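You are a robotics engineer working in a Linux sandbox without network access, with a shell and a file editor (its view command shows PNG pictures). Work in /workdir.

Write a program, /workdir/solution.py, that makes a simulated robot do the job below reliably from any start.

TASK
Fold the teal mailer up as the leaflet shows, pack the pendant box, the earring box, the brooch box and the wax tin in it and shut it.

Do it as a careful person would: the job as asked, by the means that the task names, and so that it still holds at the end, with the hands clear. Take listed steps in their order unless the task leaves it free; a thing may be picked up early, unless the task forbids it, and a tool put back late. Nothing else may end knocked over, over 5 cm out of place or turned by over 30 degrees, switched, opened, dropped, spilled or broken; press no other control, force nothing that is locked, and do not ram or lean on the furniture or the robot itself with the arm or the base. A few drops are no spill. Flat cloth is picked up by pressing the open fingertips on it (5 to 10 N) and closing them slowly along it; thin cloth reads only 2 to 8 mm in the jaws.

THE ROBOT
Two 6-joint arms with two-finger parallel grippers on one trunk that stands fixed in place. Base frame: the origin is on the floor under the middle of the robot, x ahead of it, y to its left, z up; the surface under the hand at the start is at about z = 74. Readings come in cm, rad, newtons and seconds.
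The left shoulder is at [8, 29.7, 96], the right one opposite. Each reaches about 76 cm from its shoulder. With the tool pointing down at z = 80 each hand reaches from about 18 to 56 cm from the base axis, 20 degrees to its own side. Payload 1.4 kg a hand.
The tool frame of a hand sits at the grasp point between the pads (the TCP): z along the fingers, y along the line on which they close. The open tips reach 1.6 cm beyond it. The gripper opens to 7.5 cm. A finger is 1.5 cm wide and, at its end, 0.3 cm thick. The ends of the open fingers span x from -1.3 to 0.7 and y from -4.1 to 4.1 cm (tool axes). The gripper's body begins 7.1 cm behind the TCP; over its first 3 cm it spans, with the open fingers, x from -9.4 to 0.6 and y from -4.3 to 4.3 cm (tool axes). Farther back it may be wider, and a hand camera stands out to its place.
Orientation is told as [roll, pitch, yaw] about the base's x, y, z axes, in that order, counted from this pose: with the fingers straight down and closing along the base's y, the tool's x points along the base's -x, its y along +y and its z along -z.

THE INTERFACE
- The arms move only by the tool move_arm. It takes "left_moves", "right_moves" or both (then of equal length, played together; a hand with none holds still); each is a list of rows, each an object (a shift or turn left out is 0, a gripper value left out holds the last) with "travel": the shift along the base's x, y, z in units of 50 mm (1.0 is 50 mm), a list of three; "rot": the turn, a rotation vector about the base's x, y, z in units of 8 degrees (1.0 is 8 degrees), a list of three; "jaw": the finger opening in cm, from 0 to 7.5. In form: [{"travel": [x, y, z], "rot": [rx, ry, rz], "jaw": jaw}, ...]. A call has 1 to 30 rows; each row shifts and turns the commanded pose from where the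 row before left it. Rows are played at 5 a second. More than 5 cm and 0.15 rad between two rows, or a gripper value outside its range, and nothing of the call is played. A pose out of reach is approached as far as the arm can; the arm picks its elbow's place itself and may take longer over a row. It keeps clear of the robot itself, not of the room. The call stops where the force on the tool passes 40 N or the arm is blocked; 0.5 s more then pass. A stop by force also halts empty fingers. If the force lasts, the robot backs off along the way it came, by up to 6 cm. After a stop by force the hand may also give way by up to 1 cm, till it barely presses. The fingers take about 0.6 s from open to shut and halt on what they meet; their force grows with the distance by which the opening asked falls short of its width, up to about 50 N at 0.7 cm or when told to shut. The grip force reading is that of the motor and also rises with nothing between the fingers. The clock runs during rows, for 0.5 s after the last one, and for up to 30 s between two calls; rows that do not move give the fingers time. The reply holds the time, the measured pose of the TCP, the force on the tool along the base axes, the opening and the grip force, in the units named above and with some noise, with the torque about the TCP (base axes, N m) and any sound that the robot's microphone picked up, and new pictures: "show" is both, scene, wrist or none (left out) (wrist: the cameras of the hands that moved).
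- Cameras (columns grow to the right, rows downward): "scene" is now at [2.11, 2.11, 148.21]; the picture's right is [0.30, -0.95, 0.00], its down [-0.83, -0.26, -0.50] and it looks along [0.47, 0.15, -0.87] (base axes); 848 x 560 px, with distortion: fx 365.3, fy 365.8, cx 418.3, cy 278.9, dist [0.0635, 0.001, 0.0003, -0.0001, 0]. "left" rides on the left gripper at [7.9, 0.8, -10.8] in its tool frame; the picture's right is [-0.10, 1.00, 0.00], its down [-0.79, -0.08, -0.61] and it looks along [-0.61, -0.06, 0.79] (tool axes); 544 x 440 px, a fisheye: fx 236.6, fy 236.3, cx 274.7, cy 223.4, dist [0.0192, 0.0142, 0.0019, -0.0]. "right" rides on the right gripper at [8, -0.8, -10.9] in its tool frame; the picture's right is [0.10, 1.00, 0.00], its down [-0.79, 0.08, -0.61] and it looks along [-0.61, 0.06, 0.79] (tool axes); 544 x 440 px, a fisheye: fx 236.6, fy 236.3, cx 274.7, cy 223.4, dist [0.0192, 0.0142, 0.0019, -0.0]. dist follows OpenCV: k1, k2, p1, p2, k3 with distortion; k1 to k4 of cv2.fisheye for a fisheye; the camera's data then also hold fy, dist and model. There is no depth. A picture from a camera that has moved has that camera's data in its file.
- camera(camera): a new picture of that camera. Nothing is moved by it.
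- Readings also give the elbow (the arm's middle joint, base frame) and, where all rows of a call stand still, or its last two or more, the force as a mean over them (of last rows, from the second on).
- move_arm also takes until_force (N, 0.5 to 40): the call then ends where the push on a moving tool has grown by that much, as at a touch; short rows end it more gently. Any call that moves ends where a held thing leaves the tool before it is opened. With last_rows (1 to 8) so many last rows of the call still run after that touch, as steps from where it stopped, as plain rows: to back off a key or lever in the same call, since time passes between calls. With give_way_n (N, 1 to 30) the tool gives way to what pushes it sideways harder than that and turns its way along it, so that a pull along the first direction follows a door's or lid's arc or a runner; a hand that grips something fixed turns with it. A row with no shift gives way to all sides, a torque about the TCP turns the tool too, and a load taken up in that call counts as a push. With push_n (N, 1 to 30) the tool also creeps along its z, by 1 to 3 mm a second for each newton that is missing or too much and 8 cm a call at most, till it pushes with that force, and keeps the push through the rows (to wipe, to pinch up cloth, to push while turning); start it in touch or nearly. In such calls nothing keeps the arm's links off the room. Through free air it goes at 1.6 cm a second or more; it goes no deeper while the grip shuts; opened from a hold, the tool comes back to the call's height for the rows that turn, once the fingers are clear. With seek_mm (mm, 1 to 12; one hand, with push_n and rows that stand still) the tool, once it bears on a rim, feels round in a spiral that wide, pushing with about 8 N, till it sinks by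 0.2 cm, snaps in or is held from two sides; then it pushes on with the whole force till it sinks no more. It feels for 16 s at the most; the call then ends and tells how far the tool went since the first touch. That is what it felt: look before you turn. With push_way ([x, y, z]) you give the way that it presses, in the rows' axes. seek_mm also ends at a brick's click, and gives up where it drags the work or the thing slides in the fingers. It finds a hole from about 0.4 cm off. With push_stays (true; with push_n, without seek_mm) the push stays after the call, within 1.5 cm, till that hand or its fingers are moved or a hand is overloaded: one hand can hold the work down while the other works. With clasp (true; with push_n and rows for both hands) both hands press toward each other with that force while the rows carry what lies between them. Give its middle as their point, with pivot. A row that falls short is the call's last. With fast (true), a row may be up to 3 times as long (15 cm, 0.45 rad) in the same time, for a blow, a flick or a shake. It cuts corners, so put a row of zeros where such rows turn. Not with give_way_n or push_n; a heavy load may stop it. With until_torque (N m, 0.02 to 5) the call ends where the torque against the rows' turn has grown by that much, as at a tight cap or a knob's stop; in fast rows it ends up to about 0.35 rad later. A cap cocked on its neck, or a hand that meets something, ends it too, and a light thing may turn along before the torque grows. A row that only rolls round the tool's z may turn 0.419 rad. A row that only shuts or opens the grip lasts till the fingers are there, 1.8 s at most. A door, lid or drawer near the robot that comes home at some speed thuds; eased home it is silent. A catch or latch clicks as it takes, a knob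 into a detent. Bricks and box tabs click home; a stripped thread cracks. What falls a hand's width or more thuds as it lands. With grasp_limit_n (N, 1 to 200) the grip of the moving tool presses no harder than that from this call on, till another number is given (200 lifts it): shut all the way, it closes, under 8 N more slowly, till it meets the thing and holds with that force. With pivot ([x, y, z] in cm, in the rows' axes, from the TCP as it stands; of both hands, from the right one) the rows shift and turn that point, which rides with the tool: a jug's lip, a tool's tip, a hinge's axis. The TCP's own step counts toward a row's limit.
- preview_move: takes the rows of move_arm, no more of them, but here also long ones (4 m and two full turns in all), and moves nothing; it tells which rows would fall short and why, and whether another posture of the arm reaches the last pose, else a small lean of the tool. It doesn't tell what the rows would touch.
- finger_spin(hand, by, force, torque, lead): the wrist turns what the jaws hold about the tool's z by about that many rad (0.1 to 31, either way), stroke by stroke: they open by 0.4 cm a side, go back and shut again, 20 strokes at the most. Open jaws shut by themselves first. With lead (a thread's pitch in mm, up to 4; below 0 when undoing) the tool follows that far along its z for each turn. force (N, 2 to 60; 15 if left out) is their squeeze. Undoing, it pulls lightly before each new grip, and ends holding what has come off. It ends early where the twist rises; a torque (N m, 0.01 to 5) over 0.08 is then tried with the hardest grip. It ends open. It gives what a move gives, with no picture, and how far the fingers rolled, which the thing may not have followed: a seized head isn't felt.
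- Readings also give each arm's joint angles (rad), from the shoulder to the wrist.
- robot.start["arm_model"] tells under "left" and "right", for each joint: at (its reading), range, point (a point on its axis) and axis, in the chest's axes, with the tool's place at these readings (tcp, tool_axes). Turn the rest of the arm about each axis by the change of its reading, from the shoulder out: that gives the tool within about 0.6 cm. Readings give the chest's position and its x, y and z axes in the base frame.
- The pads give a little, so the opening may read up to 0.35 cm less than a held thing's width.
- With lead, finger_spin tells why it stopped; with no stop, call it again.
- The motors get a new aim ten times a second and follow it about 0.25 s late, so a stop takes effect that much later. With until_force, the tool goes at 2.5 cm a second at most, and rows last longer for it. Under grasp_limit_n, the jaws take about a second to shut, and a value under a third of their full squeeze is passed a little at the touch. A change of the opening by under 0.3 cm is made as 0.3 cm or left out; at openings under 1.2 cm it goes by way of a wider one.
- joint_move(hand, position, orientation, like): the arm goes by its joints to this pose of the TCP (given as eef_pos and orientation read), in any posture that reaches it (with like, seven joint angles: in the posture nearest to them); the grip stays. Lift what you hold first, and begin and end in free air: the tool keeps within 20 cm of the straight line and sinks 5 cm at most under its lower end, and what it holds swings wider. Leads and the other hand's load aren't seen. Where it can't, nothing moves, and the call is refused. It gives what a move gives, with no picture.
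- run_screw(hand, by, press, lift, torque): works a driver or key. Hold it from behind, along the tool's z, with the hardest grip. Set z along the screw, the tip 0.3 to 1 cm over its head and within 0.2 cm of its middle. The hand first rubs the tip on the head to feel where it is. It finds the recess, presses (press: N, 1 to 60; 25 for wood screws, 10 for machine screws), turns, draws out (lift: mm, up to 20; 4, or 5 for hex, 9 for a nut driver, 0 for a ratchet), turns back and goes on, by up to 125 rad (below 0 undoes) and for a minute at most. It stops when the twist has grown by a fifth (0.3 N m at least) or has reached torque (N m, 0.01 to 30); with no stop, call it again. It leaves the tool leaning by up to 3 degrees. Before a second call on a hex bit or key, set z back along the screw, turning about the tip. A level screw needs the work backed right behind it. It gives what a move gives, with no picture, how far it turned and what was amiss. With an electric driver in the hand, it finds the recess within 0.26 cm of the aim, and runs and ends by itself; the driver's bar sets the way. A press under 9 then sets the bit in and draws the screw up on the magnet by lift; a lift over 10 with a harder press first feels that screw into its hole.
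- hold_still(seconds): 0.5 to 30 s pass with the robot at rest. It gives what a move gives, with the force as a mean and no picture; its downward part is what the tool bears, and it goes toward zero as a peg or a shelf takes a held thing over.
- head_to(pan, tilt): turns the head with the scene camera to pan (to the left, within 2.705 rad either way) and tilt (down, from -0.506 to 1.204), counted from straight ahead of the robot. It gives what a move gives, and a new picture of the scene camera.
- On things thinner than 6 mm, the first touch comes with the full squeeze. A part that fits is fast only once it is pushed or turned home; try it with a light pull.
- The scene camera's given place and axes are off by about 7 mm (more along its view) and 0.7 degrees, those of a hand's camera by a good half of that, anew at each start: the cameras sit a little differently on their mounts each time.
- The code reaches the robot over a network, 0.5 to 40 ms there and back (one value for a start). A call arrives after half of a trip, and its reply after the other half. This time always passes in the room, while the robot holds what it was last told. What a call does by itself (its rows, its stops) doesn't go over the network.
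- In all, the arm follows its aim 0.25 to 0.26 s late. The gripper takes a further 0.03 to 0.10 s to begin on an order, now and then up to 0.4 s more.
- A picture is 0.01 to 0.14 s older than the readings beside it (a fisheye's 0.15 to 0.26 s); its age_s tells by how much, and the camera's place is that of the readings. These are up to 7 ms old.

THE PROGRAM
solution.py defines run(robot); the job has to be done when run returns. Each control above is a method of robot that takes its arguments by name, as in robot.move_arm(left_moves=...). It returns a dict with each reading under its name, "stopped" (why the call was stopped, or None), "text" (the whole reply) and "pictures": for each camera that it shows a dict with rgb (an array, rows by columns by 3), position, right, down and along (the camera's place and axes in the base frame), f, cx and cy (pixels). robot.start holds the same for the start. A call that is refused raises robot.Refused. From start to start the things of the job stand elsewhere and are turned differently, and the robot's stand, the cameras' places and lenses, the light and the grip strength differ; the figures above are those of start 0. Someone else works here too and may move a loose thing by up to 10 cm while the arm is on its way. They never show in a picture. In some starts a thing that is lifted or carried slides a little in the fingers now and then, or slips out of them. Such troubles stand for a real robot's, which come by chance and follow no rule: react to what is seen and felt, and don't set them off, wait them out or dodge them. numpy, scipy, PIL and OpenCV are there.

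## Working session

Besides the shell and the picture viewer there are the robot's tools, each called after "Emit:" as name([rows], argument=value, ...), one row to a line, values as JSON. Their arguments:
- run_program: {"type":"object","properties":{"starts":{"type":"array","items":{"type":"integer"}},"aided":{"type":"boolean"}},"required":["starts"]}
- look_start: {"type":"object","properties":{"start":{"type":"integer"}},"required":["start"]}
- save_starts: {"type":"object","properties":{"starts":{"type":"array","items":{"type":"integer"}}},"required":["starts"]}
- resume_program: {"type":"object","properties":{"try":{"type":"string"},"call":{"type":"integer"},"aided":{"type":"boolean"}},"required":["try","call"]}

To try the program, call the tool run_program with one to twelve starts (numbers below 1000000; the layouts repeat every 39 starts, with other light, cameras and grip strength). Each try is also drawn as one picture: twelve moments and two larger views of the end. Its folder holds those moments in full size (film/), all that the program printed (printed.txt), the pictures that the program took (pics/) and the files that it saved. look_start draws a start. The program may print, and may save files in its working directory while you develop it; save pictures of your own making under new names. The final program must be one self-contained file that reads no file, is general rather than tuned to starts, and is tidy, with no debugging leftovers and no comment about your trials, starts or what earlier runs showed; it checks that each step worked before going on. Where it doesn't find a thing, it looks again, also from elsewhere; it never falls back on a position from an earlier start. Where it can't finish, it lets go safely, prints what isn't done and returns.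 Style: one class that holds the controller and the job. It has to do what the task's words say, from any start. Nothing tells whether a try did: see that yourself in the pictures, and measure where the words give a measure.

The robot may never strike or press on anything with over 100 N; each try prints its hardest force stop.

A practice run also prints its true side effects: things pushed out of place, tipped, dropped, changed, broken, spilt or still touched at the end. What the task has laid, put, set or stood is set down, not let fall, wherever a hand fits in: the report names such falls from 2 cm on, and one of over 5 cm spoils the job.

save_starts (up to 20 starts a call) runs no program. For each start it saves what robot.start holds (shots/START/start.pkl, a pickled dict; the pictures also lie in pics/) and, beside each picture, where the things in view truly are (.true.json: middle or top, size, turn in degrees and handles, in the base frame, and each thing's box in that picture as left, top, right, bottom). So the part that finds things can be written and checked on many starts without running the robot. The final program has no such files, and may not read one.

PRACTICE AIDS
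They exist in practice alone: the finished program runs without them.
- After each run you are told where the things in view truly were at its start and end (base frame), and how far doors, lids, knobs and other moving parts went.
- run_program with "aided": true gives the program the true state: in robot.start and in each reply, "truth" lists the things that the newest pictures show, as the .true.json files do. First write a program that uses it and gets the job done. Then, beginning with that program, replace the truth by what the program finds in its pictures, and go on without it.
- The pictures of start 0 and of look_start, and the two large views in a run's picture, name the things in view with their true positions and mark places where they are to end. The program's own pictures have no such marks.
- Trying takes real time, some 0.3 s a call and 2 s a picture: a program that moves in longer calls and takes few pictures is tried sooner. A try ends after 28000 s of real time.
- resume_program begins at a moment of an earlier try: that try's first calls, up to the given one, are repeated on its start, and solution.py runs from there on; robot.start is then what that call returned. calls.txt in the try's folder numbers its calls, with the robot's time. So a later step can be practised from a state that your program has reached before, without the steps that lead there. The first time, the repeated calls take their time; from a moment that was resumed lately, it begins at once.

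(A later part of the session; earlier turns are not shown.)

```bash
cd /workdir/dev; cat p7_pack.py p8_shut.py
```

```text
    # ---- moving the things ----

    @staticmethod
    def span(name, turn):
        """A thing's width between jaws that head that far off its long side."""
        length, width, _ = THINGS[name]
        return length if abs(sin(turn)) > 0.7 else width

    @staticmethod
    def clasp(spot, grip, height, jaw=None):
        """The pose with the jaws across a thing at a spot, with that thing so far off the table.

        A grip is the hand's heading from the thing's long side, its pitch, and how far the fingertips stay before the middle.
        """
        turn, pitch, before = grip
        rot, origin = frame(np.add(spot, [0, 0, turn]))
        axes = rot @ lean(0, pitch)
        return origin + rot @ [-before, 0, height + 0.4] - axes @ [0.7, 0, 1.6], axes, jaw, FREE

    def can_grip(self, hand, name, spot, grip):
        card = card_points(self.angles, self.place)
        obstacles = np.vstack([self.obstacles(name), card[card[:, 2] > TABLE + 0.6]])
        return all(self.can_reach(hand, self.clasp(spot, grip, height, self.span(name, grip[0]) + 2), obstacles, 0.6)
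                   for height in (0, 3))

    def packing_grip(self, name, spot):
        """The hand and the grip with which a thing can go from a spot straight into its slot, or None."""
        hand = 'left' if spot[1] > 0 else 'right'
        for turn in np.array([0, -30, 30]) - spot[2] if name == 'wax tin' else (90, -90):
            grip = (turn, *SLOTS[name][2:])
            if cos(spot[2] + turn) > 0.5 and self.can_grip(hand, name, spot, grip):
                return hand, grip
        return None

    def elbow_room(self):
        """The outline of the table's part that the mailer and the hands still need."""
        if len(self.latched) == 2:
            points = card_points(self.angles, self.place) * [1, 2, 1] - [0, self.place[1], 0]
        else:
            goal = self.flat if self.angles['back'] < 60 else BENCH
            way = (goal - self.place + 180) % 360 - 180
            points = np.vstack([card_points(self.angles, self.place + k * way) for k in np.linspace(0, 1, 6)]
                               + [grid(place[0] + np.array([-8, 8]), place[1] + np.array([-23, 23])).reshape(-1, 3) for place in (goal, BENCH)])
        return cv2.convexHull(points[:, :2].astype(np.float32))

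    def is_ready(self, name, spot, room, margin=3.0):
        """Whether a thing at a spot is out of the way, and handy for packing."""
        return (spot[0] < 55 and cv2.pointPolygonTest(room, tuple(map(float, spot[:2])), True) < -margin
                and self.packing_grip(name, spot) is not None)

    def free_spots(self, name, hand):
        """Spots on the hand's side where a thing would be ready, and would leave the others so; the handiest first."""
        room, was = self.elbow_room(), self.things[name]
        others = [other for other, spot in self.things.items() if other != name and self.is_ready(other, spot, room)]
        best = (BENCH[0] + 2.5 * SLOTS[name][0], 31)
        for x, y in sorted(product(range(28, 54, 2), range(27, 47, 2)), key=lambda point: np.hypot(*np.subtract(point, best))):
            spot = np.array([x, y * SIDE[hand], 90.0])
            if x > self.table[0] + 4.5 and all(np.hypot(*(spot - at)[:2]) > 8.5 for other, at in self.things.items() if other != name):
                self.things[name] = spot
                fits = self.is_ready(name, spot, room, 5) and all(self.is_ready(other, self.things[other], room) for other in others)
                self.things[name] = was
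                if fits:
                    yield spot

    def pick(self, hand, name, grip):
        """Looks at a thing from close by, takes it and lifts it a little. Gives the spot where it lay."""
        width = self.span(name, grip[0])
        wide = min(7.5, width + 2.2)
        self.travel(hand, self.clasp(self.things[name], grip, 3, wide), 8)
        self.wait(0.5)
        was, spot = self.things[name], self.find_thing(self.snap(hand), name, self.things[name], 12)
        if spot is None or np.hypot(*(spot - was)[:2]) > 1.5:
            raise Trouble(f'the {name} is not where it was')
        spot[2] = was[2] if name == 'wax tin' else was[2] + (spot[2] - was[2] + 45) % 90 - 45
        self.follow(hand, [self.clasp(spot, grip, 2.5), self.clasp(spot, grip, 0)], 0.8)
        self.follow(hand, [self.clasp(spot, grip, 0, 0)] * 6, grasp_limit_n=18)
        if abs(self.reading[f'{hand}_finger_gap'] - width) > 0.7:
            raise Trouble(f'the jaws missed the {name}')
        self.load = hand, self.clasp(spot, grip, 0)
        self.follow(hand, [self.clasp(spot, grip, 2.8)])
        return spot

    def set_down(self, hand, name, spot, grip, floor=0.0):
        self.follow(hand, [self.clasp(spot, grip, floor - 0.05)], 0.8)
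        self.load, self.things[name] = None, spot
        jaw = self.reading[f'{hand}_finger_gap'] + 0.9
        self.follow(hand, [self.clasp(spot, grip, floor, jaw)] * 3 + [self.clasp(spot, grip, 3)], 1.2, grasp_limit_n=200)

    def set_aside(self, name):
        """Moves a thing to a spot where it is ready for packing."""
        spot = self.things[name]
        for hand in sorted(SIDE, key=lambda hand: -SIDE[hand] * spot[1]):
            away = spot[:2] - self.arm[hand]['point'][0][:2]
            ahead = np.degrees(np.arctan2(away[1], away[0])) - spot[2]
            turns = ahead + np.array([0, -30, 30, -60, 60, -90, 90]) if name == 'wax tin' else sorted((0, 90, 180, 270), key=lambda turn: -cos(turn - ahead))
            grips = [(turn + twist, pitch, 0) for twist in (0, -10, 10, -20, 20) for turn in turns for pitch in (20, 30, 10, 38, 0, 44, 49)]
            grips = list(islice((grip for grip in grips if self.can_grip(hand, name, spot, grip)), 6))
            for goal, grip, swing in product(islice(self.free_spots(name, hand), 6), grips, (0, -35, 35, 180, 145, 215)):
                goal = np.r_[goal[:2], swing - grip[0] if name == 'wax tin' else swing + 90]
                if (abs((goal[2] - spot[2] + 180) % 360 - 180) < 140 and abs((goal[2] + grip[0] + 180) % 360 - 180) < 95
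                        and self.packing_grip(name, goal) and self.can_grip(hand, name, goal, grip)):
                    self.pick(hand, name, grip)
                    self.follow(hand, [self.clasp(goal, grip, 2.8)], 2)
                    return self.set_down(hand, name, goal, grip)
        raise Trouble(f'no hand can move the {name}')

    def pack(self, name):
        """Carries a thing over the side wall and sets it down in its slot."""
        hand, grip = self.packing_grip(name, self.things[name])
        self.pick(hand, name, grip)
        u, v = SLOTS[name][:2]
        rot, origin = frame(self.place)
        gate, over, slot = (np.r_[(origin + rot @ [*point, 0])[:2], self.place[2] - grip[0]]
                            for point in ((-3, 20 * SIDE[hand]), (u - 0.6, v), (u, v)))
        self.follow(hand, [self.clasp(gate, grip, 2.8), self.clasp(gate, grip, 6.6), self.clasp(over, grip, 6.6), self.clasp(slot, grip, 4)], 2)
        self.set_down(hand, name, slot, grip, CARD)
        self.follow(hand, [self.clasp(over, grip, 7), self.clasp(gate, grip, 7)], 2)

    # ---- shutting ----

    def fold_wing(self, hand):
        """Folds a wing of the lid far in, so that it will enter the side wall."""
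        wing = f'{hand} wing'
        rot, shift = fold(self.angles)['lid']

        def pressed(angle, force=1.2, reach=3.2):
            along, across = np.array([0, cos(angle), sin(angle)]), np.array([0, -sin(angle), cos(angle)])
            late = np.interp(angle, [30, 120], [0, 1])
            return (rot @ ([14.6, 7.72, 0.15] + reach * along - 0.3 * across) + shift, lean(50, 20 + 2 * late, -105 - 10 * late),
                    0, force * rot @ across * np.interp(angle, [0, 20], [0, 1]))

        self.hold_side(OTHER[hand])
        self.reach(hand, *pressed(-15, 0, 7.5)[:3], 9)
        self.sweep(hand, pressed, [-25, 0, 20, 40, 60, 80, 100, 120, 135, 160], step=0.8)
        self.wait(5)
        self.sweep(hand, lambda angle: pressed(angle, 0), [120, 100, 65])
        self.angles[wing] = 85
        self.stroke(hand, [(pressed(65)[0] + [0, 5, 1], pressed(65)[1])], 2)

    def bend_tuck(self, hand):
        """Clamps the tuck flap and turns it forward on the upright lid."""
        def clamped(angle, jaw=0, down=0, spare=1.7, lid=0):
            along = np.array([-sin(lid), 0, cos(lid)])
            point = [5.15, 1, 5.46] + 9.96 * along + spare * np.array([-sin(angle), 0, cos(angle)])
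            return point, ry(-angle) @ lean(30, 0, -90), jaw, -down * along

        lid = self.angles['lid'] + self.angles['back'] - 90
        self.reach(hand, *clamped(lid + 10, 5, 0, 6.5, lid)[:3], 22)
        self.stroke(hand, [clamped(lid + 5, 5, lid=lid)], 1.2)
        self.stroke(hand, [clamped(lid + 5, lid=lid)] * 6, grasp_limit_n=25)
        self.sweep(hand, lambda angle: clamped(angle, 0, 3, lid=-angle / 20), [20, 40, 60, 80])
        self.wait(4)
        self.sweep(hand, clamped, [65, 48])
        self.stroke(hand, [clamped(48, 3)] * 3 + [clamped(48, 3, 0, 6.5)], 1.5, grasp_limit_n=200)
        self.angles['tuck'] = 45

    def close_lid(self, hand):
        """With one finger on the lid and one on the tuck flap, brings the flap in behind the front wall."""
        def cornered(lid, pitch, depth=1.6, gap=2.6, down=0):
            along, across = np.array([-sin(lid), 0, cos(lid)]), np.array([-cos(lid), 0, -sin(lid)])
            point = [5.15, 2, 5.46] + (9.96 - depth) * along - 0.15 * across
            return self.to_base(hand, point, ry(-pitch) @ lean(30, 0, -90), gap, [0, 0, -down], [0.7, gap / 2, 1.6])

        self.travel(hand, cornered(0, 5, -4.5), 22)
        for depth in (-2, -1, 0, 1, 1.6):
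            self.follow(hand, [cornered(0, 3, depth, down=np.interp(depth, [-2, 0], [0, 2.5]))], 0.6)
            self.angles['tuck'] = 90 + np.degrees(np.arctan2(depth, 2.6))
        for lid in (15, 30, 45, 58, 65, 70):
            self.angles['lid'] = lid
            self.follow(hand, [cornered(lid, 3 + 0.8 * lid, down=2)], 0.7)
        self.angles['tuck'] = 100
        self.follow(hand, [cornered(72, 35, down=1.5), cornered(75, 15, down=1.5), cornered(76, 15, gap=5, down=1.5)], 0.7)
        for lid, down in ((82, 2), (90, 3), (92, 6)):
            self.angles.update(lid=lid, tuck=90)
            self.follow(hand, [cornered(lid, 12, gap=5, down=down)], 0.5)
        self.wait(6)
```

```bash
cd /workdir/dev; cat devtail.py dry.py geo.py mk.sh d.sh rec.py sheet.py
```

```text
import pickle, time, traceback
np.set_printoptions(precision=2, suppress=True, linewidth=200)
SHORT={'front wall':'front','back wall':'back','lid':'lid','tuck flap':'tuck'}
for _h in SIDE:
    for _a,_b in (('front ear',)*2,('back ear',)*2,('outer wall','outer'),('wall top','top'),('inner wall','inner'),('lid wing','wing')): SHORT[f'{_h} {_a}']=f'{_h} {_b}'
class Spy:
    def __init__(s,rb): s.rb=rb; s.start=rb.start; s.Refused=rb.Refused; s.n=0; s.T={}; s.fresh=set(); s.see(rb.start); s.log=[]
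    def see(s,r):
        if 'truth' in r:
            s.fresh=set()
            for t in r['truth']:
                k=t['name'].replace('teal mailer ',''); k=SHORT.get(k,k); s.T[k]=t; s.fresh.add(k)
            if 'back' not in s.fresh and {'lid','teal mailer'}<=s.fresh:
                m=s.T['teal mailer']; d=rz(-m['yaw']-90)@np.subtract(s.T['lid']['centre'],m['centre']); l=s.T['lid']['now']
                s.T['back']=dict(now=round(np.degrees(np.arctan2(d[2],d[0]-5.15)-np.arctan2(4.98*sin(l),5.32+4.98*cos(l))),1),fake=1); s.fresh.add('back')
    def __getattr__(s,k):
        f=getattr(s.rb,k)
        def g(**kw):
            r=f(**kw); s.n+=1; s.see(r)
            if k!='preview_move':
                ex=[l[:150] for l in r['text'].split('\n') if l and not l.startswith(('stops so far','t:','left_','right_','chest','head','left joints','right joints'))] if k!='camera' else []
                if ex or r['stopped']: print(f'  [{s.n}]',*(ex or [r['stopped']]),r['left_force'],r['right_force'])
            return r
        return g
class Dev(Job):
    KEEP=('arm','flaws','scene_flaws','aim','joints','place','angles')
    def __init__(s,robot,state=None):
        spy=Spy(robot); s.shots=[]
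        if state:
            d=pickle.load(open('/workdir/runs/'+state+'.pkl','rb')); spy.n=d.pop('n'); s.push={h:FREE for h in SIDE}; s.things={}; s.load=None; s.leaflet=np.zeros((0,3)); s.__dict__.update(d); s.robot=spy; s.push={h:p if len(p)==6 else FREE for h,p in s.push.items()}
        else: Job.__init__(s,spy)
    def save(s,name):
        s.wait(0.5)
        d={k:v for k,v in s.__dict__.items() if k not in('robot','shots','fit')}; d['n']=s.robot.n
        d['reading']={k:v for k,v in s.reading.items() if k not in('pictures','truth')}
        pickle.dump(d,open(name+'.pkl','wb')); print('== saved',name,'call',s.robot.n,'t',s.reading['t'])
    def A(s,*names):
        T=s.robot.T; names=names or [k for k in PANELS if k in s.robot.fresh and abs(T[k].get('now',0))>0.6]
        return ' '.join(f"{k.replace('left ','L').replace('right ','R').replace(' ear','E')}={T[k]['now'] if k in s.robot.fresh else '?'}" for k in names if k in T)
    def tplace(s):
        T=s.robot.T; m=T['teal mailer']; ang={k:T[k]['now'] for k in PANELS if k in T and 'now' in T[k]}; poses=fold(ang)
        A=[[0,0]];B=[m['centre'][:2]]
        C=s.__dict__.setdefault('CEN',{'front':(-7.82,0),'back':(7.81,0),'lid':(15.45,0),'tuck':(22.76,0),**{f'{h} {n}':(u,v*g) for h,g in SIDE.items() for n,u,v in(('outer',0,11.48),('top',0,14.47),('inner',0,17.4))}})
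        for k,c in C.items():
            if k in s.robot.fresh and 'fake' not in T[k] and PANELS[k][0] in s.robot.fresh|{'floor'}: A.append((poses[k][0]@[*c,.15]+poses[k][1])[:2]); B.append(T[k]['centre'][:2])
        A=np.array(A);B=np.array(B); a=A-A.mean(0); b=B-B.mean(0)
        yaw=np.degrees(np.arctan2((a[:,0]*b[:,1]-a[:,1]*b[:,0]).sum(),(a*b).sum())) if len(A)>2 else m['yaw']+90
        return np.r_[m['centre'][:2],yaw]
    def say(s,tag,h=None,finger=TIP):
        o=f'{tag} [{s.robot.n}]'
        if h: o+=f" at {s.where(h,finger)} F {np.round(rz(-s.place[2])@s.reading[h+'_force']*[1,SIDE[h],1])} gap {s.reading[h+'_finger_gap']}"
        print(o,s.A(),'P',s.tplace().round(1) if 'teal mailer' in s.robot.T else '')
    def note(s,h):
        if s.__dict__.get('looky'): s.snap()
        T=s.robot.T; seen=s.__dict__.setdefault('seen',{})
        ch=[k for k in PANELS if k in s.robot.fresh and 'now' in T[k] and abs(T[k]['now']-seen.get(k,0))>1.5]
        for k in ch: seen[k]=T[k]['now']
        o=OTHER[h]; hold=f" | hold {s.where(o).round(1)} {np.round(rz(-s.place[2])@s.reading[o+'_force']*[1,SIDE[o],1])}" if s.push[o].any() and s.__dict__.get('verbose') else ''
        m=T['teal mailer']; pl=(*m['centre'][:2],m['yaw']+90); old=s.__dict__.get('pl',(0,0,0)); pl=s.__dict__.update(pl=pl) or pl if np.abs(np.subtract(pl,old)*[1,1,.15]).max()>.25 else ()
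        print(f"  [{s.robot.n}] {h[0]} {s.where(h).round(1)} g{s.reading[h+'_finger_gap']:.1f}/{s.reading[h+'_gripper_force']:.0f}",s.A(*ch) if ch else '',hold,*pl)
    def sync(s):
        s.snap()
        if 'off' not in s.__dict__: s.off=s.place-s.tplace()
        s.place=s.tplace()+s.off
        for k in s.angles:
            if k in s.robot.fresh: s.angles[k]=s.robot.T[k]['now']
        for k in THINGS:
            if k in s.robot.fresh: s.things[k]=np.r_[s.robot.T[k]['centre'][:2],s.robot.T[k]['yaw']]+s.off
    def items(s):
        F,O=frame(s.tplace())
        print('  items',*[f"{k[:4]} {((np.array(s.robot.T[k]['centre'])-O)@F).round(1)} {s.robot.T[k]['yaw']-s.tplace()[2]:.0f} t{s.robot.T[k]['tilt']}" for k in THINGS if k in s.robot.fresh])
    def shot(s,name,cam='scene'):
        p=s.snap(cam); q={k:v for k,v in p.items() if k not in('teal','wood','card')}
        pickle.dump(dict(pic=q,T={k:s.robot.T[k] for k in s.robot.fresh},place=s.place,angles=dict(s.angles),hands={h:s.hand_pose(h) for h in SIDE}),open(f'shot_{name}.pkl','wb')); return p
    def record(s,name,pics):
        qs=[{k:(cv2.imencode('.png',v)[1] if k=='rgb' else v) for k,v in p.items() if k not in('teal','wood','card')} for p in pics]
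        pickle.dump(dict(pics=qs,T={k:s.robot.T[k] for k in s.robot.fresh},all=dict(s.robot.T),place=s.place,angles=dict(s.angles),flaws=s.flaws,scene_flaws=s.scene_flaws,arm=s.arm,things=dict(s.things)),open(f'rec_{name}.pkl','wb'))
    def sweep(s,h,crease,behind,angles,finger=TIP,step=1.2):
        n=s.__dict__.get('chunk',3)
        for i in range(0,len(angles),n):
            Job.sweep(s,h,crease,behind,angles[i:i+n],finger,step)
            if abs(angles[-1])>abs(angles[0]): s.note(h)
    def look(s,*a,**k):
        was=s.place.copy(); s.sync(); print('  look: expected',was.round(1),'is',s.place.round(1))
    def play(s,paths,**o):
        try: Job.play(s,paths,**o)
        finally:
            if s.__dict__.get('trace'):
                for h,p in paths.items():
                    t=s.forward(h,p[-1][0])[0]; print(f"   [{s.robot.n}] {h[0]} at {t.round(1)} err {(s.read_pose(h)[0]-t).round(2)} push {p[-1][2][:3].round(0)} F {s.reading[h+'_force']}")

def guarded(f):
    def run(robot):
        try: f(robot)
        except Trouble as e:
            tb=traceback.extract_tb(e.__traceback__); print('TROUBLE',str(e)[:90],' > '.join(f'{x.name}:{x.lineno}' for x in tb[1:]))
    return run
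# offline dry run: python dry.py eN.py [x y yaw]
import sys,pickle,numpy as np
sys.path.insert(0,'/workdir/dev')
import geo; from geo import *
import job
LOG=[]
class Dev(Job):
    def __init__(s,robot=None,state=None):
        Job.__init__(s,FR); s.n=0; s.jaw={h:0 for h in SIDE}; s.place=np.array([float(a) for a in sys.argv[2:5]] or [42.6,2.5,5.4])
        if state:
            d=pickle.load(open('/workdir/runs/'+state+'.pkl','rb')); d.pop('n'); keep=dict(d); s.__dict__.update(keep)
            s.push={h:p if len(p)==6 else FREE for h,p in s.push.items()}
            for h in SIDE: s.jaw[h]=s.reading[h+'_finger_gap']
        s.reading=dict(s.reading); s.__dict__.setdefault('things',{}); s.__dict__.setdefault('leaflet',np.zeros((0,3))); s.robot=s; s.T={}; s.last=None; s.start=FR.start
    def head_to(s,**k): return s.reading
    def play(s,paths,**o):
        geo.J.place=s.place; geo.J.flaws=s.flaws; geo.J.arm=s.arm; worst={}; n=max(len(p) for p in paths.values()); s.n+=1; poses=fold(s.angles); cache={}
        for k in range(n):
            for h,p in paths.items():
                q,jaw,s.push[h]=p[min(k,len(p)-1)]; s.joints[h]=q; s.jaw[h]=s.jaw[h] if jaw is None else jaw
                t,R=s.forward(h,q)[:2]
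                if np.linalg.norm(t-s.aim[h][0])>4.9 or np.linalg.norm(turn_between(s.aim[h][1],R))>.149: worst['ROW '+h]=(-1,k)
                s.aim[h]=(t,R)
            if k%max(1,n//7) and k!=n-1: continue
            D={}
            for h in SIDE:
                if h in paths or h not in cache: cache[h]=parts(h,(*s.true_pose(h,s.joints[h]),s.jaw[h]))[0]
                D[h]=cache[h]
            def note(key,v,lim):
                if v<lim and v<worst.get(key,(9,))[0]: worst[key]=(v,k)
            t={b:cKDTree(v) for b,v in D['right'].items()}
            c=min((t[b].query(D['left'][a][::3],distance_upper_bound=4)[0].min(),a,b) for a in D['left'] for b in t); note(f'LR {c[1]}/{c[2]}',c[0],2.6)
            for h in SIDE:
                q=s.joints[h]; r=s.arm[h]['range']; note(h[0]+' spare*10',10*min((q-r[:,0]).min(),(r[:,1]-q).min()),.6)
                for p in('fA','fB','body','cam','wrist'):
                    X=D[h][p]
                    if p[0]!='f': note(f'{h[0]} {p}/table',X[:,2].min()-TABLE,1.2)
                    note(f'{h[0]} {p}/plate',plate(X),2.5)
                    for nm in PANELS:
                        if any(abs(s.angles.get(x,0))>5 for x in(nm,PANELS[nm][0],'back' if nm in('tuck','left wing','right wing') else nm)) or p[0]!='f':
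                            note(f'{h[0]} {p if p[0]!="f" else "fing"}/{nm}',panel_d(X[::2],nm,poses).min(),.4 if p[0]=='f' else 1)
        for h in SIDE:
            t,R=s.forward(h,s.joints[h])[:2]; s.reading[h+'_eef_pos']=t; s.reading[h+'_orientation']=Rotation.from_matrix(R@DOWN).as_euler('xyz'); s.reading[h+'_joint angles']=np.insert(s.joints[h],2,0); s.reading[h+'_finger_gap']=s.jaw[h] if 'grasp_limit_n' not in o or s.jaw[h]>0 else 6.1
        for h in SIDE: s.reading[h+'_force']=-1.3*s.push[h][:3]
        s.D=D
        worst={k:v for k,v in worst.items() if not k.endswith('fing/'+str(s.__dict__.get('crease')))}
        if s.__dict__.get('quiet'): worst={k:v for k,v in worst.items() if k.split('/')[-1] not in PANELS}
        import traceback; st=traceback.extract_stack(); top=[f for f in st if f.name=='run'][0]
        fr=[f for f in st if f.name not in('play','stroke','travel','<module>','reach','follow','sweep','run')]
        key=f'{top.lineno}:'+'>'.join(f.name for f in fr[:2])
        if not LOG or LOG[-1][0]!=key: LOG.append((key,{}))
        ang=s.angles.get(s.__dict__.get('crease'),'')
        for a,v in worst.items():
            if v[0]<LOG[-1][1].get(a,(9,))[0]: LOG[-1][1][a]=(v[0],f'{fr[-1].lineno if fr else 0}/{ang:.0f}' if ang!='' else '')
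        return True
    def sweep(s,h,crease,behind,angles,finger=TIP,step=1.2):
        s.crease=crease
        for a in angles:
            s.quiet=True; Job.sweep(s,h,crease,behind,[a],finger,step); s.quiet=False
            s.angles[crease]=max(0,min(a,140)) if crease!='lid' else a
            if crease.endswith('side'):
                del s.angles[crease]; o=np.interp(a,[14,30,120],[0,1,90]); t=np.interp(a,[14,30,120,140,210],[1,7,7,19,88]); s.crease=h+' inner'; s.angles.update({h+' outer':o,h+' top':t,h+' inner':a-o-t})
            s.play({h:[(s.joints[h],None,s.push[h])]})
    def pusher(s,way,end):
        r=Job.pusher(s,way,end)
        if r: F,O=frame(s.place); print('push',r[0],((np.r_[way[1],74]-O)@F)[:2].round(1),'->',end.round(1),'tool z',r[1][0][1][:,2].round(2))
        return r
    def wait(s,t): pass
    def snap(s,*a): pass
    shot=snap
    def calibrate(s): return True
    def fit_flat(s,p,place,*a): return place,None
    def look(s,*a,**k): pass
    def save(s,n): pass
    def items(s): pass
    def sync(s): s.things={'pendant box':np.array([45.8,27.1,-30]),'wax tin':np.array([49.9,19.2,0]),'earring box':np.array([59,-16.9,-66]),'brooch box':np.array([55.1,-24.2,57])}
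    def say(s,*a,**k): pass
    def A(s,*a): return ''
    def draw(s,f='/tmp/m.png'): cv2.imwrite(f,view(s.D,s.angles)[...,::-1])
g=dict(vars(job)); g.update(Dev=Dev,print=lambda *a,**k:None,DRY=True,pickle=pickle)
exec(compile(open(sys.argv[1]).read(),sys.argv[1],'exec'),g)
try: g['run'](None); end='dry ok'
except Trouble as e: end=f'TROUBLE {e}'
for k,w in LOG:
    if w: print(k,' '.join(f'{a} {v[0]:.1f}@{v[1]};' for a,v in w.items()))
print(end)
import pickle,numpy as np,cv2
from job import *
from scipy.spatial import cKDTree, ConvexHull
np.set_printoptions(precision=1,suppress=True,linewidth=200)
class FR:
    start=pickle.load(open('/workdir/shots/33/start.pkl','rb'))
J=Job(FR); J.place=np.array([42.,0,0])
def hull_pts(V,ds=0.45):
    V=np.array(V,float); out=[]
    for a,b,c in V[ConvexHull(V).simplices]:
        n=int(max(np.linalg.norm(b-a),np.linalg.norm(c-a),np.linalg.norm(c-b))/ds)+1
        i,k=np.mgrid[:n+1,:n+1].reshape(2,-1); m=i+k<=n; out.append(a+np.outer(i[m]/n,b-a)+np.outer(k[m]/n,c-a))
    P=np.vstack(out); return P[np.unique(np.round(P/(ds*.7)),axis=0,return_index=True)[1]]
def box(x,y,z): return [(a,b,c) for a in x for b in y for c in z]
PROF=[(0.7,1.6),(-0.3,1.6),(-1.2,0.6),(-3.5,-2),(-6.2,-4.2),(-9.5,-5.5),(0.7,-5.5)]
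th=lambda z:0.25+(1.6-z)*0.25
def slab(p): return hull_pts([(x,y,z) for x,z in p for y in(0,th(z))],.35)
FING=np.vstack([slab([(0.7,1.6),(-.3,1.6),(-3.5,-2),(.7,-2)]),slab([(.7,-2),(-3.5,-2),(-6.2,-4.2),(.7,-4.2)]),slab([(.7,-4.2),(-6.2,-4.2),(-9.5,-5.5),(.7,-5.5)]),hull_pts(box((-9.5,.7),(0,2.0),(-5.5,-7.1)),.6)])
cyl=lambda c,r,z0,z1:[(c+r*cos(a),r*sin(a),z) for a in range(0,360,30) for z in(z0,z1)]
BODY=np.vstack([hull_pts(box((-9.4,.6),(-4.3,4.3),(-7.1,-9.3)),.7),hull_pts(cyl(-4.4,3,-9,-17),.8)])
CAM=np.vstack([hull_pts(box((6.6,9.6),(-1.4,1.4),(-9.6,-12.8)),.7),hull_pts(box((-2,7),(-.5,.5),(-11,-12)),.7)])
def sph(c,r,n=60):
    k=np.arange(n)+.5; ph=np.arccos(1-2*k/n); t=np.pi*(1+5**.5)*k
    return c+r*np.c_[np.cos(t)*np.sin(ph),np.sin(t)*np.sin(ph),np.cos(ph)]
def caps(a,b,r): return np.vstack([sph(a+(b-a)*k,r) for k in np.linspace(0,1,int(np.linalg.norm(b-a)/2)+2)])
def parts(h,pose,q=None):
    tcp,R,jaw=pose[:3]; jaw=jaw or 0; q,sp=J.inverse(h,tcp,R); _,_,P,A=J.forward(h,q)
    W=P[5]+A[5]*((P[4]-P[5])@A[5]); o=(P[4]-W)/np.linalg.norm(P[4]-W)
    d={'fA':(FING+[0,jaw/2,0])@R.T+tcp,'fB':((FING+[0,jaw/2,0])*[1,-1,1])@R.T+tcp,'body':BODY@R.T+tcp,'cam':(CAM+[0,.8*SIDE[h],0])@R.T+tcp,
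       'wrist':np.vstack([caps(W,W+o*5.5,3.2),caps(W+o*4,P[3]+o*1,3.2),caps(P[3]-A[3]*1,P[3]+A[3]*1,3.6)]),'fore':caps(P[2],P[3],3.6),'upper':caps(P[1],P[2],4.8)}
    return d,sp,q
def panel_d(X,name,poses):
    rot,sh=poses[name]; F,O=frame(J.place); L=((X-O)@F-sh)@rot; poly=PANELS[name][3]
    a=poly[None]; b=np.roll(poly,-1,0)[None]; p=L[:,None,:2]
    t=np.clip(((p-a)*(b-a)).sum(2)/((b-a)**2).sum(2),0,1); d=np.linalg.norm(p-a-t[...,None]*(b-a),axis=2).min(1)
    ins=(((a[...,1]>p[...,1])!=(b[...,1]>p[...,1]))&(p[...,0]<a[...,0]+(p[...,1]-a[...,1])*(b[...,0]-a[...,0])/(b[...,1]-a[...,1]+1e-12))).sum(1)%2==1
    return np.hypot(np.where(ins,0,d),L[:,2]-CARD/2)-CARD/2
def plate(X): return np.hypot(np.maximum(X[:,0]-16.5,0),np.maximum(np.abs(X[:,2]-84.2)-2.8,0)).min()
def both(**k):
    o={}
    for n,v in k.items():
        n=n.replace('_',' ')
        if n in PANELS: o[n]=v
        else: o['left '+n]=v; o['right '+n]=v
    return o
def check(L=None,R=None,angles={},lim=1.0,skip=(),tag=''):
    poses=fold(angles); out=[]; D={}
    for h,p in(('left',L),('right',R)):
        if p is None: continue
        d,sp,q=parts(h,p); D[h]=d; s=f'{h[0].upper()}: spare {sp:.2f}'
        for k in('fA','fB','body','cam','wrist'):
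            z=d[k][:,2].min()-TABLE
            if z<lim and k[0]!='f': s+=f' {k}/table {z:.1f}'
            if plate(d[k])<2.5: s+=f' {k}/plate {plate(d[k]):.1f}'
        for n in PANELS:
            if n in skip: continue
            c=min((panel_d(d[k],n,poses).min(),k) for k in('fA','fB','body','cam','wrist'))
            if c[0]<lim: s+=f' {c[1]}/{n} {c[0]:.1f}'
        out.append(s)
    if len(D)==2:
        t={k:cKDTree(v) for k,v in D['right'].items()}
        c=min((t[b].query(D['left'][a][::2])[0].min(),a,b) for a in D['left'] for b in t); out.append('LR %.1f %s/%s'%c)
    print(tag,' | '.join(out)); return D
def view(D,angles,size=430,c=(2,0,7),sc=9):
    F,O=frame(J.place); poses=fold(angles); ims=[]
    for Rv in(np.array([[0,-1,0],[-1,0,0],[0,0,1.]]),np.array([[0,-1,0],[0,0,-1],[-1,0,0.]]),np.array([[-1,0,0],[0,0,-1],[0,1,0.]])):
        im=np.full((size,size,3),255,np.uint8); pr=lambda X:(((X-c)@Rv.T)[:,:2]*sc+size/2).astype(np.int32)
        for h,col in(('left',(200,60,60)),('right',(60,60,200))):
            for k,X in D.get(h,{}).items():
                for p in pr((X-O)@F): cv2.circle(im,tuple(map(int,p)),0,col if k[0]!='f' or k=='fore' else (0,0,0))
        for n in PANELS:
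            rot,sh=poses[n]; cv2.polylines(im,[pr(np.c_[PANELS[n][3],np.full(len(PANELS[n][3]),CARD/2)]@rot.T+sh)],True,(0,150,0),1)
        ims.append(im)
    return np.hstack(ims)
def P(h,pt,R,jaw=0,finger=TIP): return J.to_base(h,np.array(pt,float),R,jaw,finger=finger)

def clear(h,pose,angles,skip=(),other=None,sub=3):
    "smallest clearance and its name"
    q,sp=J.inverse(h,pose[0],pose[1])
    if sp<0.06: return (-9,'reach')
    d=parts(h,pose)[0]; poses=fold(angles); out=[]
    F=np.vstack([d['fA'][::sub],d['fB'][::sub]]); B=np.vstack([d[k][::sub] for k in('body','cam','wrist')])
    out.append((B[:,2].min()-TABLE-.5,'table')); out.append((plate(B)-1.5,'plate'))
    for n in PANELS:
        out.append((panel_d(B,n,poses).min()-.5,'B/'+n))
        if n not in skip and n!='floor': out.append((panel_d(F,n,poses).min(),'F/'+n))
    if other is not None: out.append((other.query(np.vstack([F,B,d['fore'][::3]]),distance_upper_bound=9)[0].min()-1.5,'LR'))
    c=min(out); return round(float(c[0]),1),c[1]
def tree(h,pose): return cKDTree(np.vstack(list(parts(h,pose)[0].values())))
#!/bin/sh
cd /workdir/dev; cat p[0-9]_*.py > job.py; (cat job.py devtail.py $1; echo; echo "run=guarded(run)") > ../solution.py; python -c "compile(open('/workdir/solution.py').read(),'s','exec')"
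#!/bin/sh
# build + dry run, hiding intended finger contacts
./mk.sh $1; python dry.py "$@" 2>&1 | sed -E "s#[lr] fing/($SKIP) [-0-9.@/]*;##g" | grep -v '^[0-9]*:[a-z_>]* *$' | tail -${N:-25}
import pickle,glob,cv2,numpy as np
from job import *
np.set_printoptions(precision=2,suppress=True,linewidth=200)
def load(f):
    d=pickle.load(open(f if f[0]=='/' else '/workdir/runs/'+f+'.pkl','rb'))
    j=Job.__new__(Job); j.__dict__.update(arm=d['arm'],flaws=d['flaws'],scene_flaws=d['scene_flaws'],place=d['place'],angles=dict(d['angles']),things=dict(d['things']),leaflet=d.get('leaflet',np.zeros((0,3))))
    for p in d['pics']: p['rgb']=cv2.imdecode(p['rgb'],1); j.colour_maps(p)
    return j,d['pics'],d
def tile(ims,n,f='/tmp/m.png'):
    h=max(i.shape[0] for i in ims); w=max(i.shape[1] for i in ims)
    ims=[np.pad(i if i.ndim==3 else np.dstack([i]*3),((0,h-i.shape[0]),(0,w-i.shape[1]),(0,0))) for i in ims]; ims+=[ims[0]*0]*(-len(ims)%n)
    cv2.imwrite(f,np.vstack([np.hstack(ims[i:i+n]) for i in range(0,len(ims),n)]).astype(np.uint8)[...,::-1])
def plan(p,sc=4,z=74,x=(95,10),y=(55,-60),key='rgb'):
    X,Y=np.meshgrid(np.arange(x[0],x[1],-1/sc),np.arange(y[0],y[1],-1/sc),indexing='ij'); return sample(p[key],project(p,np.stack([X,Y,X*0+z],-1))).copy()
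import pickle,json,glob,sys
from job import *
def truth(n):
    f=glob.glob(f'/workdir/shots/{n}/**/*scene*.true.json',recursive=True)[0]; d=json.load(open(f)); d=d if isinstance(d,list) else d.get('things',d)
    return {t['name']:t for t in d}
def top(n,sc=3):
    st=pickle.load(open(f'/workdir/shots/{n}/start.pkl','rb')); p=dict(st['pictures']['scene'])
    p['eye']=(np.array(p['position']),upright(np.stack([p['right'],p['down'],p['along']],1)))
    X,Y=np.meshgrid(np.arange(95,5,-1/sc),np.arange(55,-60,-1/sc),indexing='ij'); im=sample(p['rgb'],project(p,np.stack([X,Y,X*0+74],-1))).copy()
    im=np.clip(im*1.4,0,255).astype(np.uint8)
    px=lambda x,y:(int((55-y)*sc),int((95-x)*sc))
    for x in(20,40,60,80): cv2.line(im,px(x,55),px(x,52),(255,255,255),1); cv2.line(im,px(x,1),px(x,-1),(255,255,255),1)
    T=truth(n)
    for k,c in(('pendant box',(0,0,255)),('wax tin',(255,0,0)),('earring box',(255,0,255)),('brooch box',(255,255,255))):
        if k in T: cv2.circle(im,px(*T[k]['centre'][:2]),int(2.8*sc),c,1)
    m=T['teal mailer']; rot,o=frame([*m['centre'][:2],m['yaw']+90])
    for P in PANELS.values(): cv2.polylines(im,[np.array([px(*q) for q in P[3]@rot[:2,:2].T+o[:2]])],True,(0,255,255),1)
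    cv2.putText(im,str(n),(3,16),0,.6,(255,255,0),2); return im
if __name__=='__main__':
    for k,ns in enumerate((range(0,20),range(20,39))):
        ims=[top(n) for n in ns]; ims+= [ims[0]*0]*(20-len(ims))
        cv2.imwrite(f'/tmp/sheet{k}.png',np.vstack([np.hstack(ims[i:i+5]) for i in range(0,20,5)])[...,::-1])
```

```bash
cd /workdir/runs; ls -dlt --time-style=full-iso * | head -20 | awk '{print $6,$7,$9}'; ls 062_start0 061_start33; ls -l --time-style=full-iso 061_start33/*.pkl 059_start33/*.pkl | awk '{print $7,$9}'; cat /workdir/dev/e2.py; tail -3 061_start33/calls.txt
```

```text
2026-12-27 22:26:03.695348459 062_start6
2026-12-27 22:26:03.611348456 062_start4
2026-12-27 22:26:03.107348438 062_start0
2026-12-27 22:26:02.095348401 062_start2
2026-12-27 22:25:49.463347939 062_start3
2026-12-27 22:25:49.459347939 062_start17
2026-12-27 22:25:48.727347912 062_start8
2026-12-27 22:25:46.835347843 062_start1
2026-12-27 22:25:34.643347397 062_start9
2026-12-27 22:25:34.351347387 062_start10
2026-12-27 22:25:33.831347368 062_start5
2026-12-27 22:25:31.967347299 062_start7
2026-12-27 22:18:02.507330872 061_start33
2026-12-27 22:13:10.479320199 060_start33
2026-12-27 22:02:05.431295892 059_start33
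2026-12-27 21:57:29.671285813 058_start33
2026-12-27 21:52:52.735275691 057_start33
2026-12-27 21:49:06.347267417 056_start33
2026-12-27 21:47:51.419264678 055_start33
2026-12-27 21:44:46.399257916 054_start33
061_start33:
calls.txt
film
film.png
packed.pkl
pics
printed.txt
shut.pkl
solution.py
tuck.pkl
wings.pkl

062_start0:
cal.pkl
calls.txt
film
film.png
pics
printed.txt
rec_first.pkl
rec_parked.pkl
rec_views.pkl
solution.py
21:59:52.833200359 059_start33/left.pkl
22:01:52.802043478 059_start33/right.pkl
22:01:20.905797529 059_start33/squeezed.pkl
22:15:38.867690661 061_start33/packed.pkl
22:17:42.506256261 061_start33/shut.pkl
22:16:52.606560566 061_start33/tuck.pkl
22:16:35.772903809 061_start33/wings.pkl
def run(robot):
    j=Dev(robot); T0=dict(j.robot.T)
    j.reading=j.robot.head_to(pan=0,tilt=1.05); j.park(); j.wait(0.5)
    j.record('first',[j.snap('left'),j.snap('right'),j.snap()]); T1=dict(j.robot.T)
    seen=[]; snap=j.snap
    def spy(c='scene'):
        p=snap(c); seen.append(p); return p
    j.snap=spy; t=time.process_time(); ok=j.calibrate(); j.snap=snap; j.record('views',seen)
    print('cal',ok,j.place,'true',j.tplace(),'cpu',round(time.process_time()-t,1),'views',len(seen))
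    j.wait(0.5); j.record('parked',[j.snap('left'),j.snap('right'),j.snap()]); j.save('cal')
    for k,t in j.robot.T.items():
        if k in T0 and 'centre' in t and (k in THINGS or k=='teal mailer') and np.abs(np.subtract(t['centre'],T0[k]['centre'])).max()>.15: print('MOVED',k,T0[k]['centre'],T1[k]['centre'],t['centre'])
413 818.2 s hold_still
414 818.2 s camera
415 819.3 s hold_still
```

```bash
cd /workdir; mkdir -p /tmp/old; tar xzf bak/dev_061.tgz -C /tmp/old; cd /tmp/old; find . -name 'p6*' | head; cd $(dirname $(find . -name 'p6*' | head -1)); sed -n '/def hold_ears/,$p' p6_fold.py | grep -v '^$' | cut -c1-170 | sed -n '1,12p;40,200p'; for r in 059 061; do sed -n '/^def run(robot)/,$p' /workdir/runs/${r}_start33/solution.py | cut -c1-220; done
```

```text
./dev/p6_fold.py
    def hold_ears(self, hand):
        """Pins the mailer by the two ears of one side. Gives the poses that draw them together, which stands their walls up."""
        def pressing(push, gap=5.0):
            return self.to_base(hand, [0, 9.2, 3.7 + 0.3 * gap], lean(45, 0, 90), gap, [0, 0, -push], [-1.3, 0, 0.5])
        tcp, *rest = pressing(0)
        self.travel(hand, (tcp + [0, 0, 1.2], *rest), 8)
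        push = self.bear(hand, pressing, 18)
        return [pressing(push, gap) for gap in np.repeat([4.4, 3.8, 3.2, 2.7, 2.2], 2)]
    def lift_side(self, hand):
        """Gets under a side wall's raised edge and stands the wall up, so that it stays half raised."""
        def stop(v, z, out=40, force=0.0, ahead=30):
            return [-0.7, v, z], lean(out, ahead), 0, [0, -force, 0]
        self.note(hand)
    def roll_side(self, hand, draw=None, A=87):
        """One finger stands the outer wall up and backs it, while the other rolls the inner wall in until its tab clicks."""
        def backed(outer, out, gap, force, reach=4.3, down=0, jaw=None):
            along, across = np.array([0, cos(outer), sin(outer)]), np.array([0, -sin(outer), cos(outer)])
            return self.to_base(hand, [-0.9, 8.83, 0.15] + reach * along - 0.15 * across, lean(out, 33),
                                gap if jaw is None else jaw, force * across - [0, 0, down], [0.7, gap / 2, 1.6])
        self.travel(hand, backed(14, 55, 7.5, 0, 7.5), 11)
        self.follow(hand, [backed(20, 55, 7.5, 0, 4.6)], 1)
        self.follow(hand, [backed(outer, 55 + outer / 18, 7.5, np.interp(outer, [30, 87], [0, 1.4])) for outer in (30, 45, 60, 75, A)], 0.6)
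        self.angles[f'{hand} outer'] = 87
        self.note(hand)
        self.follow(hand, [backed(A, 60, gap, 1.4) for gap in (7, 6.5, 6, 5.5)], 0.3)
        self.follow(hand, [backed(A, 45, 5.5, 1.2), backed(A, 33, 5.2, 1)], 0.3)
        self.angles.update({f'{hand} top': 60, f'{hand} inner': 15})
        self.note(hand)
        if draw:
            self.follow(OTHER[hand], draw)
            self.angles.update(front=90, back=90)
            self.note(hand)
        self.follow(hand, [backed(A, *stop) for stop in ((22, 4.9, 0.8, 4.2, 1), (12, 4.6, 0.6, 4.0, 2), (3, 4.5, 0.5, 3.0, 3), (3, 4.4, 0.5, 2.0, 3),
                                                         (3, 4.2, 0.5, 1.0, 3), (3, 3.9, 0.5, 0.5, 3))], 0.3)
        self.note(hand)
        self.follow(hand, [backed(90, 1, gap, 0.8, 0.6, 0, 0) for gap in (3, 2.2, 1.5, 1, 1, 1, 1, 1)], 0.5, grasp_limit_n=25)
        self.note(hand)
        self.angles.update({f'{hand} {name}': 90 for name in ('outer', 'top', 'inner', 'front ear', 'back ear')})
    def astride(self, hand, height, jaw, down=0, ahead=33, u=-0.9):
        """The pose with the jaws on both faces of a side wall."""
        return self.to_base(hand, [u, 8.5, height], lean(0, ahead), jaw, [0, 0, -down], [0.7, 0, 1.6])
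    def seat_tab(self, hand):
        """The tab still rides on the floor: grips the wall under its ridge and draws it down into its slot."""
        self.follow(hand, [self.astride(hand, height, 1.4) for height in (1, 1, 1, 4.2, 4.2)], 0.6, grasp_limit_n=200)
        self.follow(hand, [self.astride(hand, 4.2, 0)] * 6, grasp_limit_n=13)
        self.let_go(OTHER[hand])
        self.park(OTHER[hand])
        for down in (7, 10, 13, 16):
            self.follow(hand, [self.astride(hand, 4.2 - down / 40, 0, down)] * 2)
            self.note(hand)
            if 'click' in self.reading['text']:
                break
        self.let_go(hand)
    def press_ridge(self, hand):
        """Presses a side wall's tab right home, with the fingers' slanted edges across its ridge."""
        def pressing(push):
            return self.to_base(hand, [-1.3, 8.3, 5.7], lean(35, 0, 90), 3, [0, 0, -push], [-1.3, 0, 0.5])
        tcp, *rest = pressing(0)
        self.travel(hand, (tcp + [0, 0, 1.2], *rest), 8)
        self.bear(hand, pressing, 20)
        self.note(hand)
    def hold_side(self, hand):
        """Holds the mailer by a finished side wall."""
        self.travel(hand, self.astride(hand, 3.1, 3.5, 0, 45, -1.7), 8)
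        self.follow(hand, [self.astride(hand, 3.1, 0, down, 45, -1.7) for down in (0, 0, 0, 0, 0, 0, 6)], grasp_limit_n=30)
    def let_go(self, hand):
        """Opens the jaws where they are, and eases off."""
        jaw = max(3.0, self.reading[f'{hand}_finger_gap'])
        self.play({hand: [(self.joints[hand], min(jaw, 7.5), k * self.push[hand]) for k in (1, 0.7, 0.3, 0)]}, grasp_limit_n=200)
def run(robot):
    j=Dev(robot,'053_start33/squeezed'); L,R='left','right'; j.looky=j.verbose=True
    j.seat_tab(L); j.park(L); j.sync(); j.say('seated')
    if j.angles['left outer']<80: return
    j.press_ridge(L); j.park(L); j.sync(); j.say('left'); j.save(L)
    j.hold_side(L)
    j.lift_side(R); j.note(R); j.crease_side(R,0.45); j.roll_side(R); j.save('squeezed'); j.seat_tab(R)
    j.park(); j.sync(); j.say('seated')
    j.press_ridge(R); j.park(R); j.sync(); j.say('right'); j.save(R)

run=guarded(run)
def run(robot):
    j=Dev(robot,'059_start33/right'); L,R='left','right'; j.sync(); j.angles['back']=89.3
    def pack(h,n,d,row,v):
        for _ in range(3):
            try: return j.pack(h,n,10 if d is None else j.things[n][2]+d,row,v)
            except Trouble as e:
                print(e); j.load=None; j.play({h:[(j.joints[h],7.5,FREE)]*3},grasp_limit_n=200); j.park(h); j.sync(); j.items()
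    pack(L,'wax tin',None,'back',3.2)
    pack(L,'pendant box',90,'front',2.7); j.park(L)
    pack(R,'brooch box',-90,'back',-3.2)
    pack(R,'earring box',90,'front',-3.5); j.park(R); j.sync(); j.items(); j.save('packed'); j.looky=True
    for h,far in((L,150),(R,165)):
        j.hold_side(OTHER[h]); j.fold_wing(h,far); j.let_go(OTHER[h]); j.park(); j.sync(); j.say('wing')
    j.save('wings')
    j.bend_tuck(L); j.note(L); j.save('tuck')
    j.close_lid(L)
    j.park(L); j.sync(); j.say('shut'); j.wait(20); j.sync(); j.say('later'); j.save('shut')

run=guarded(run)
```

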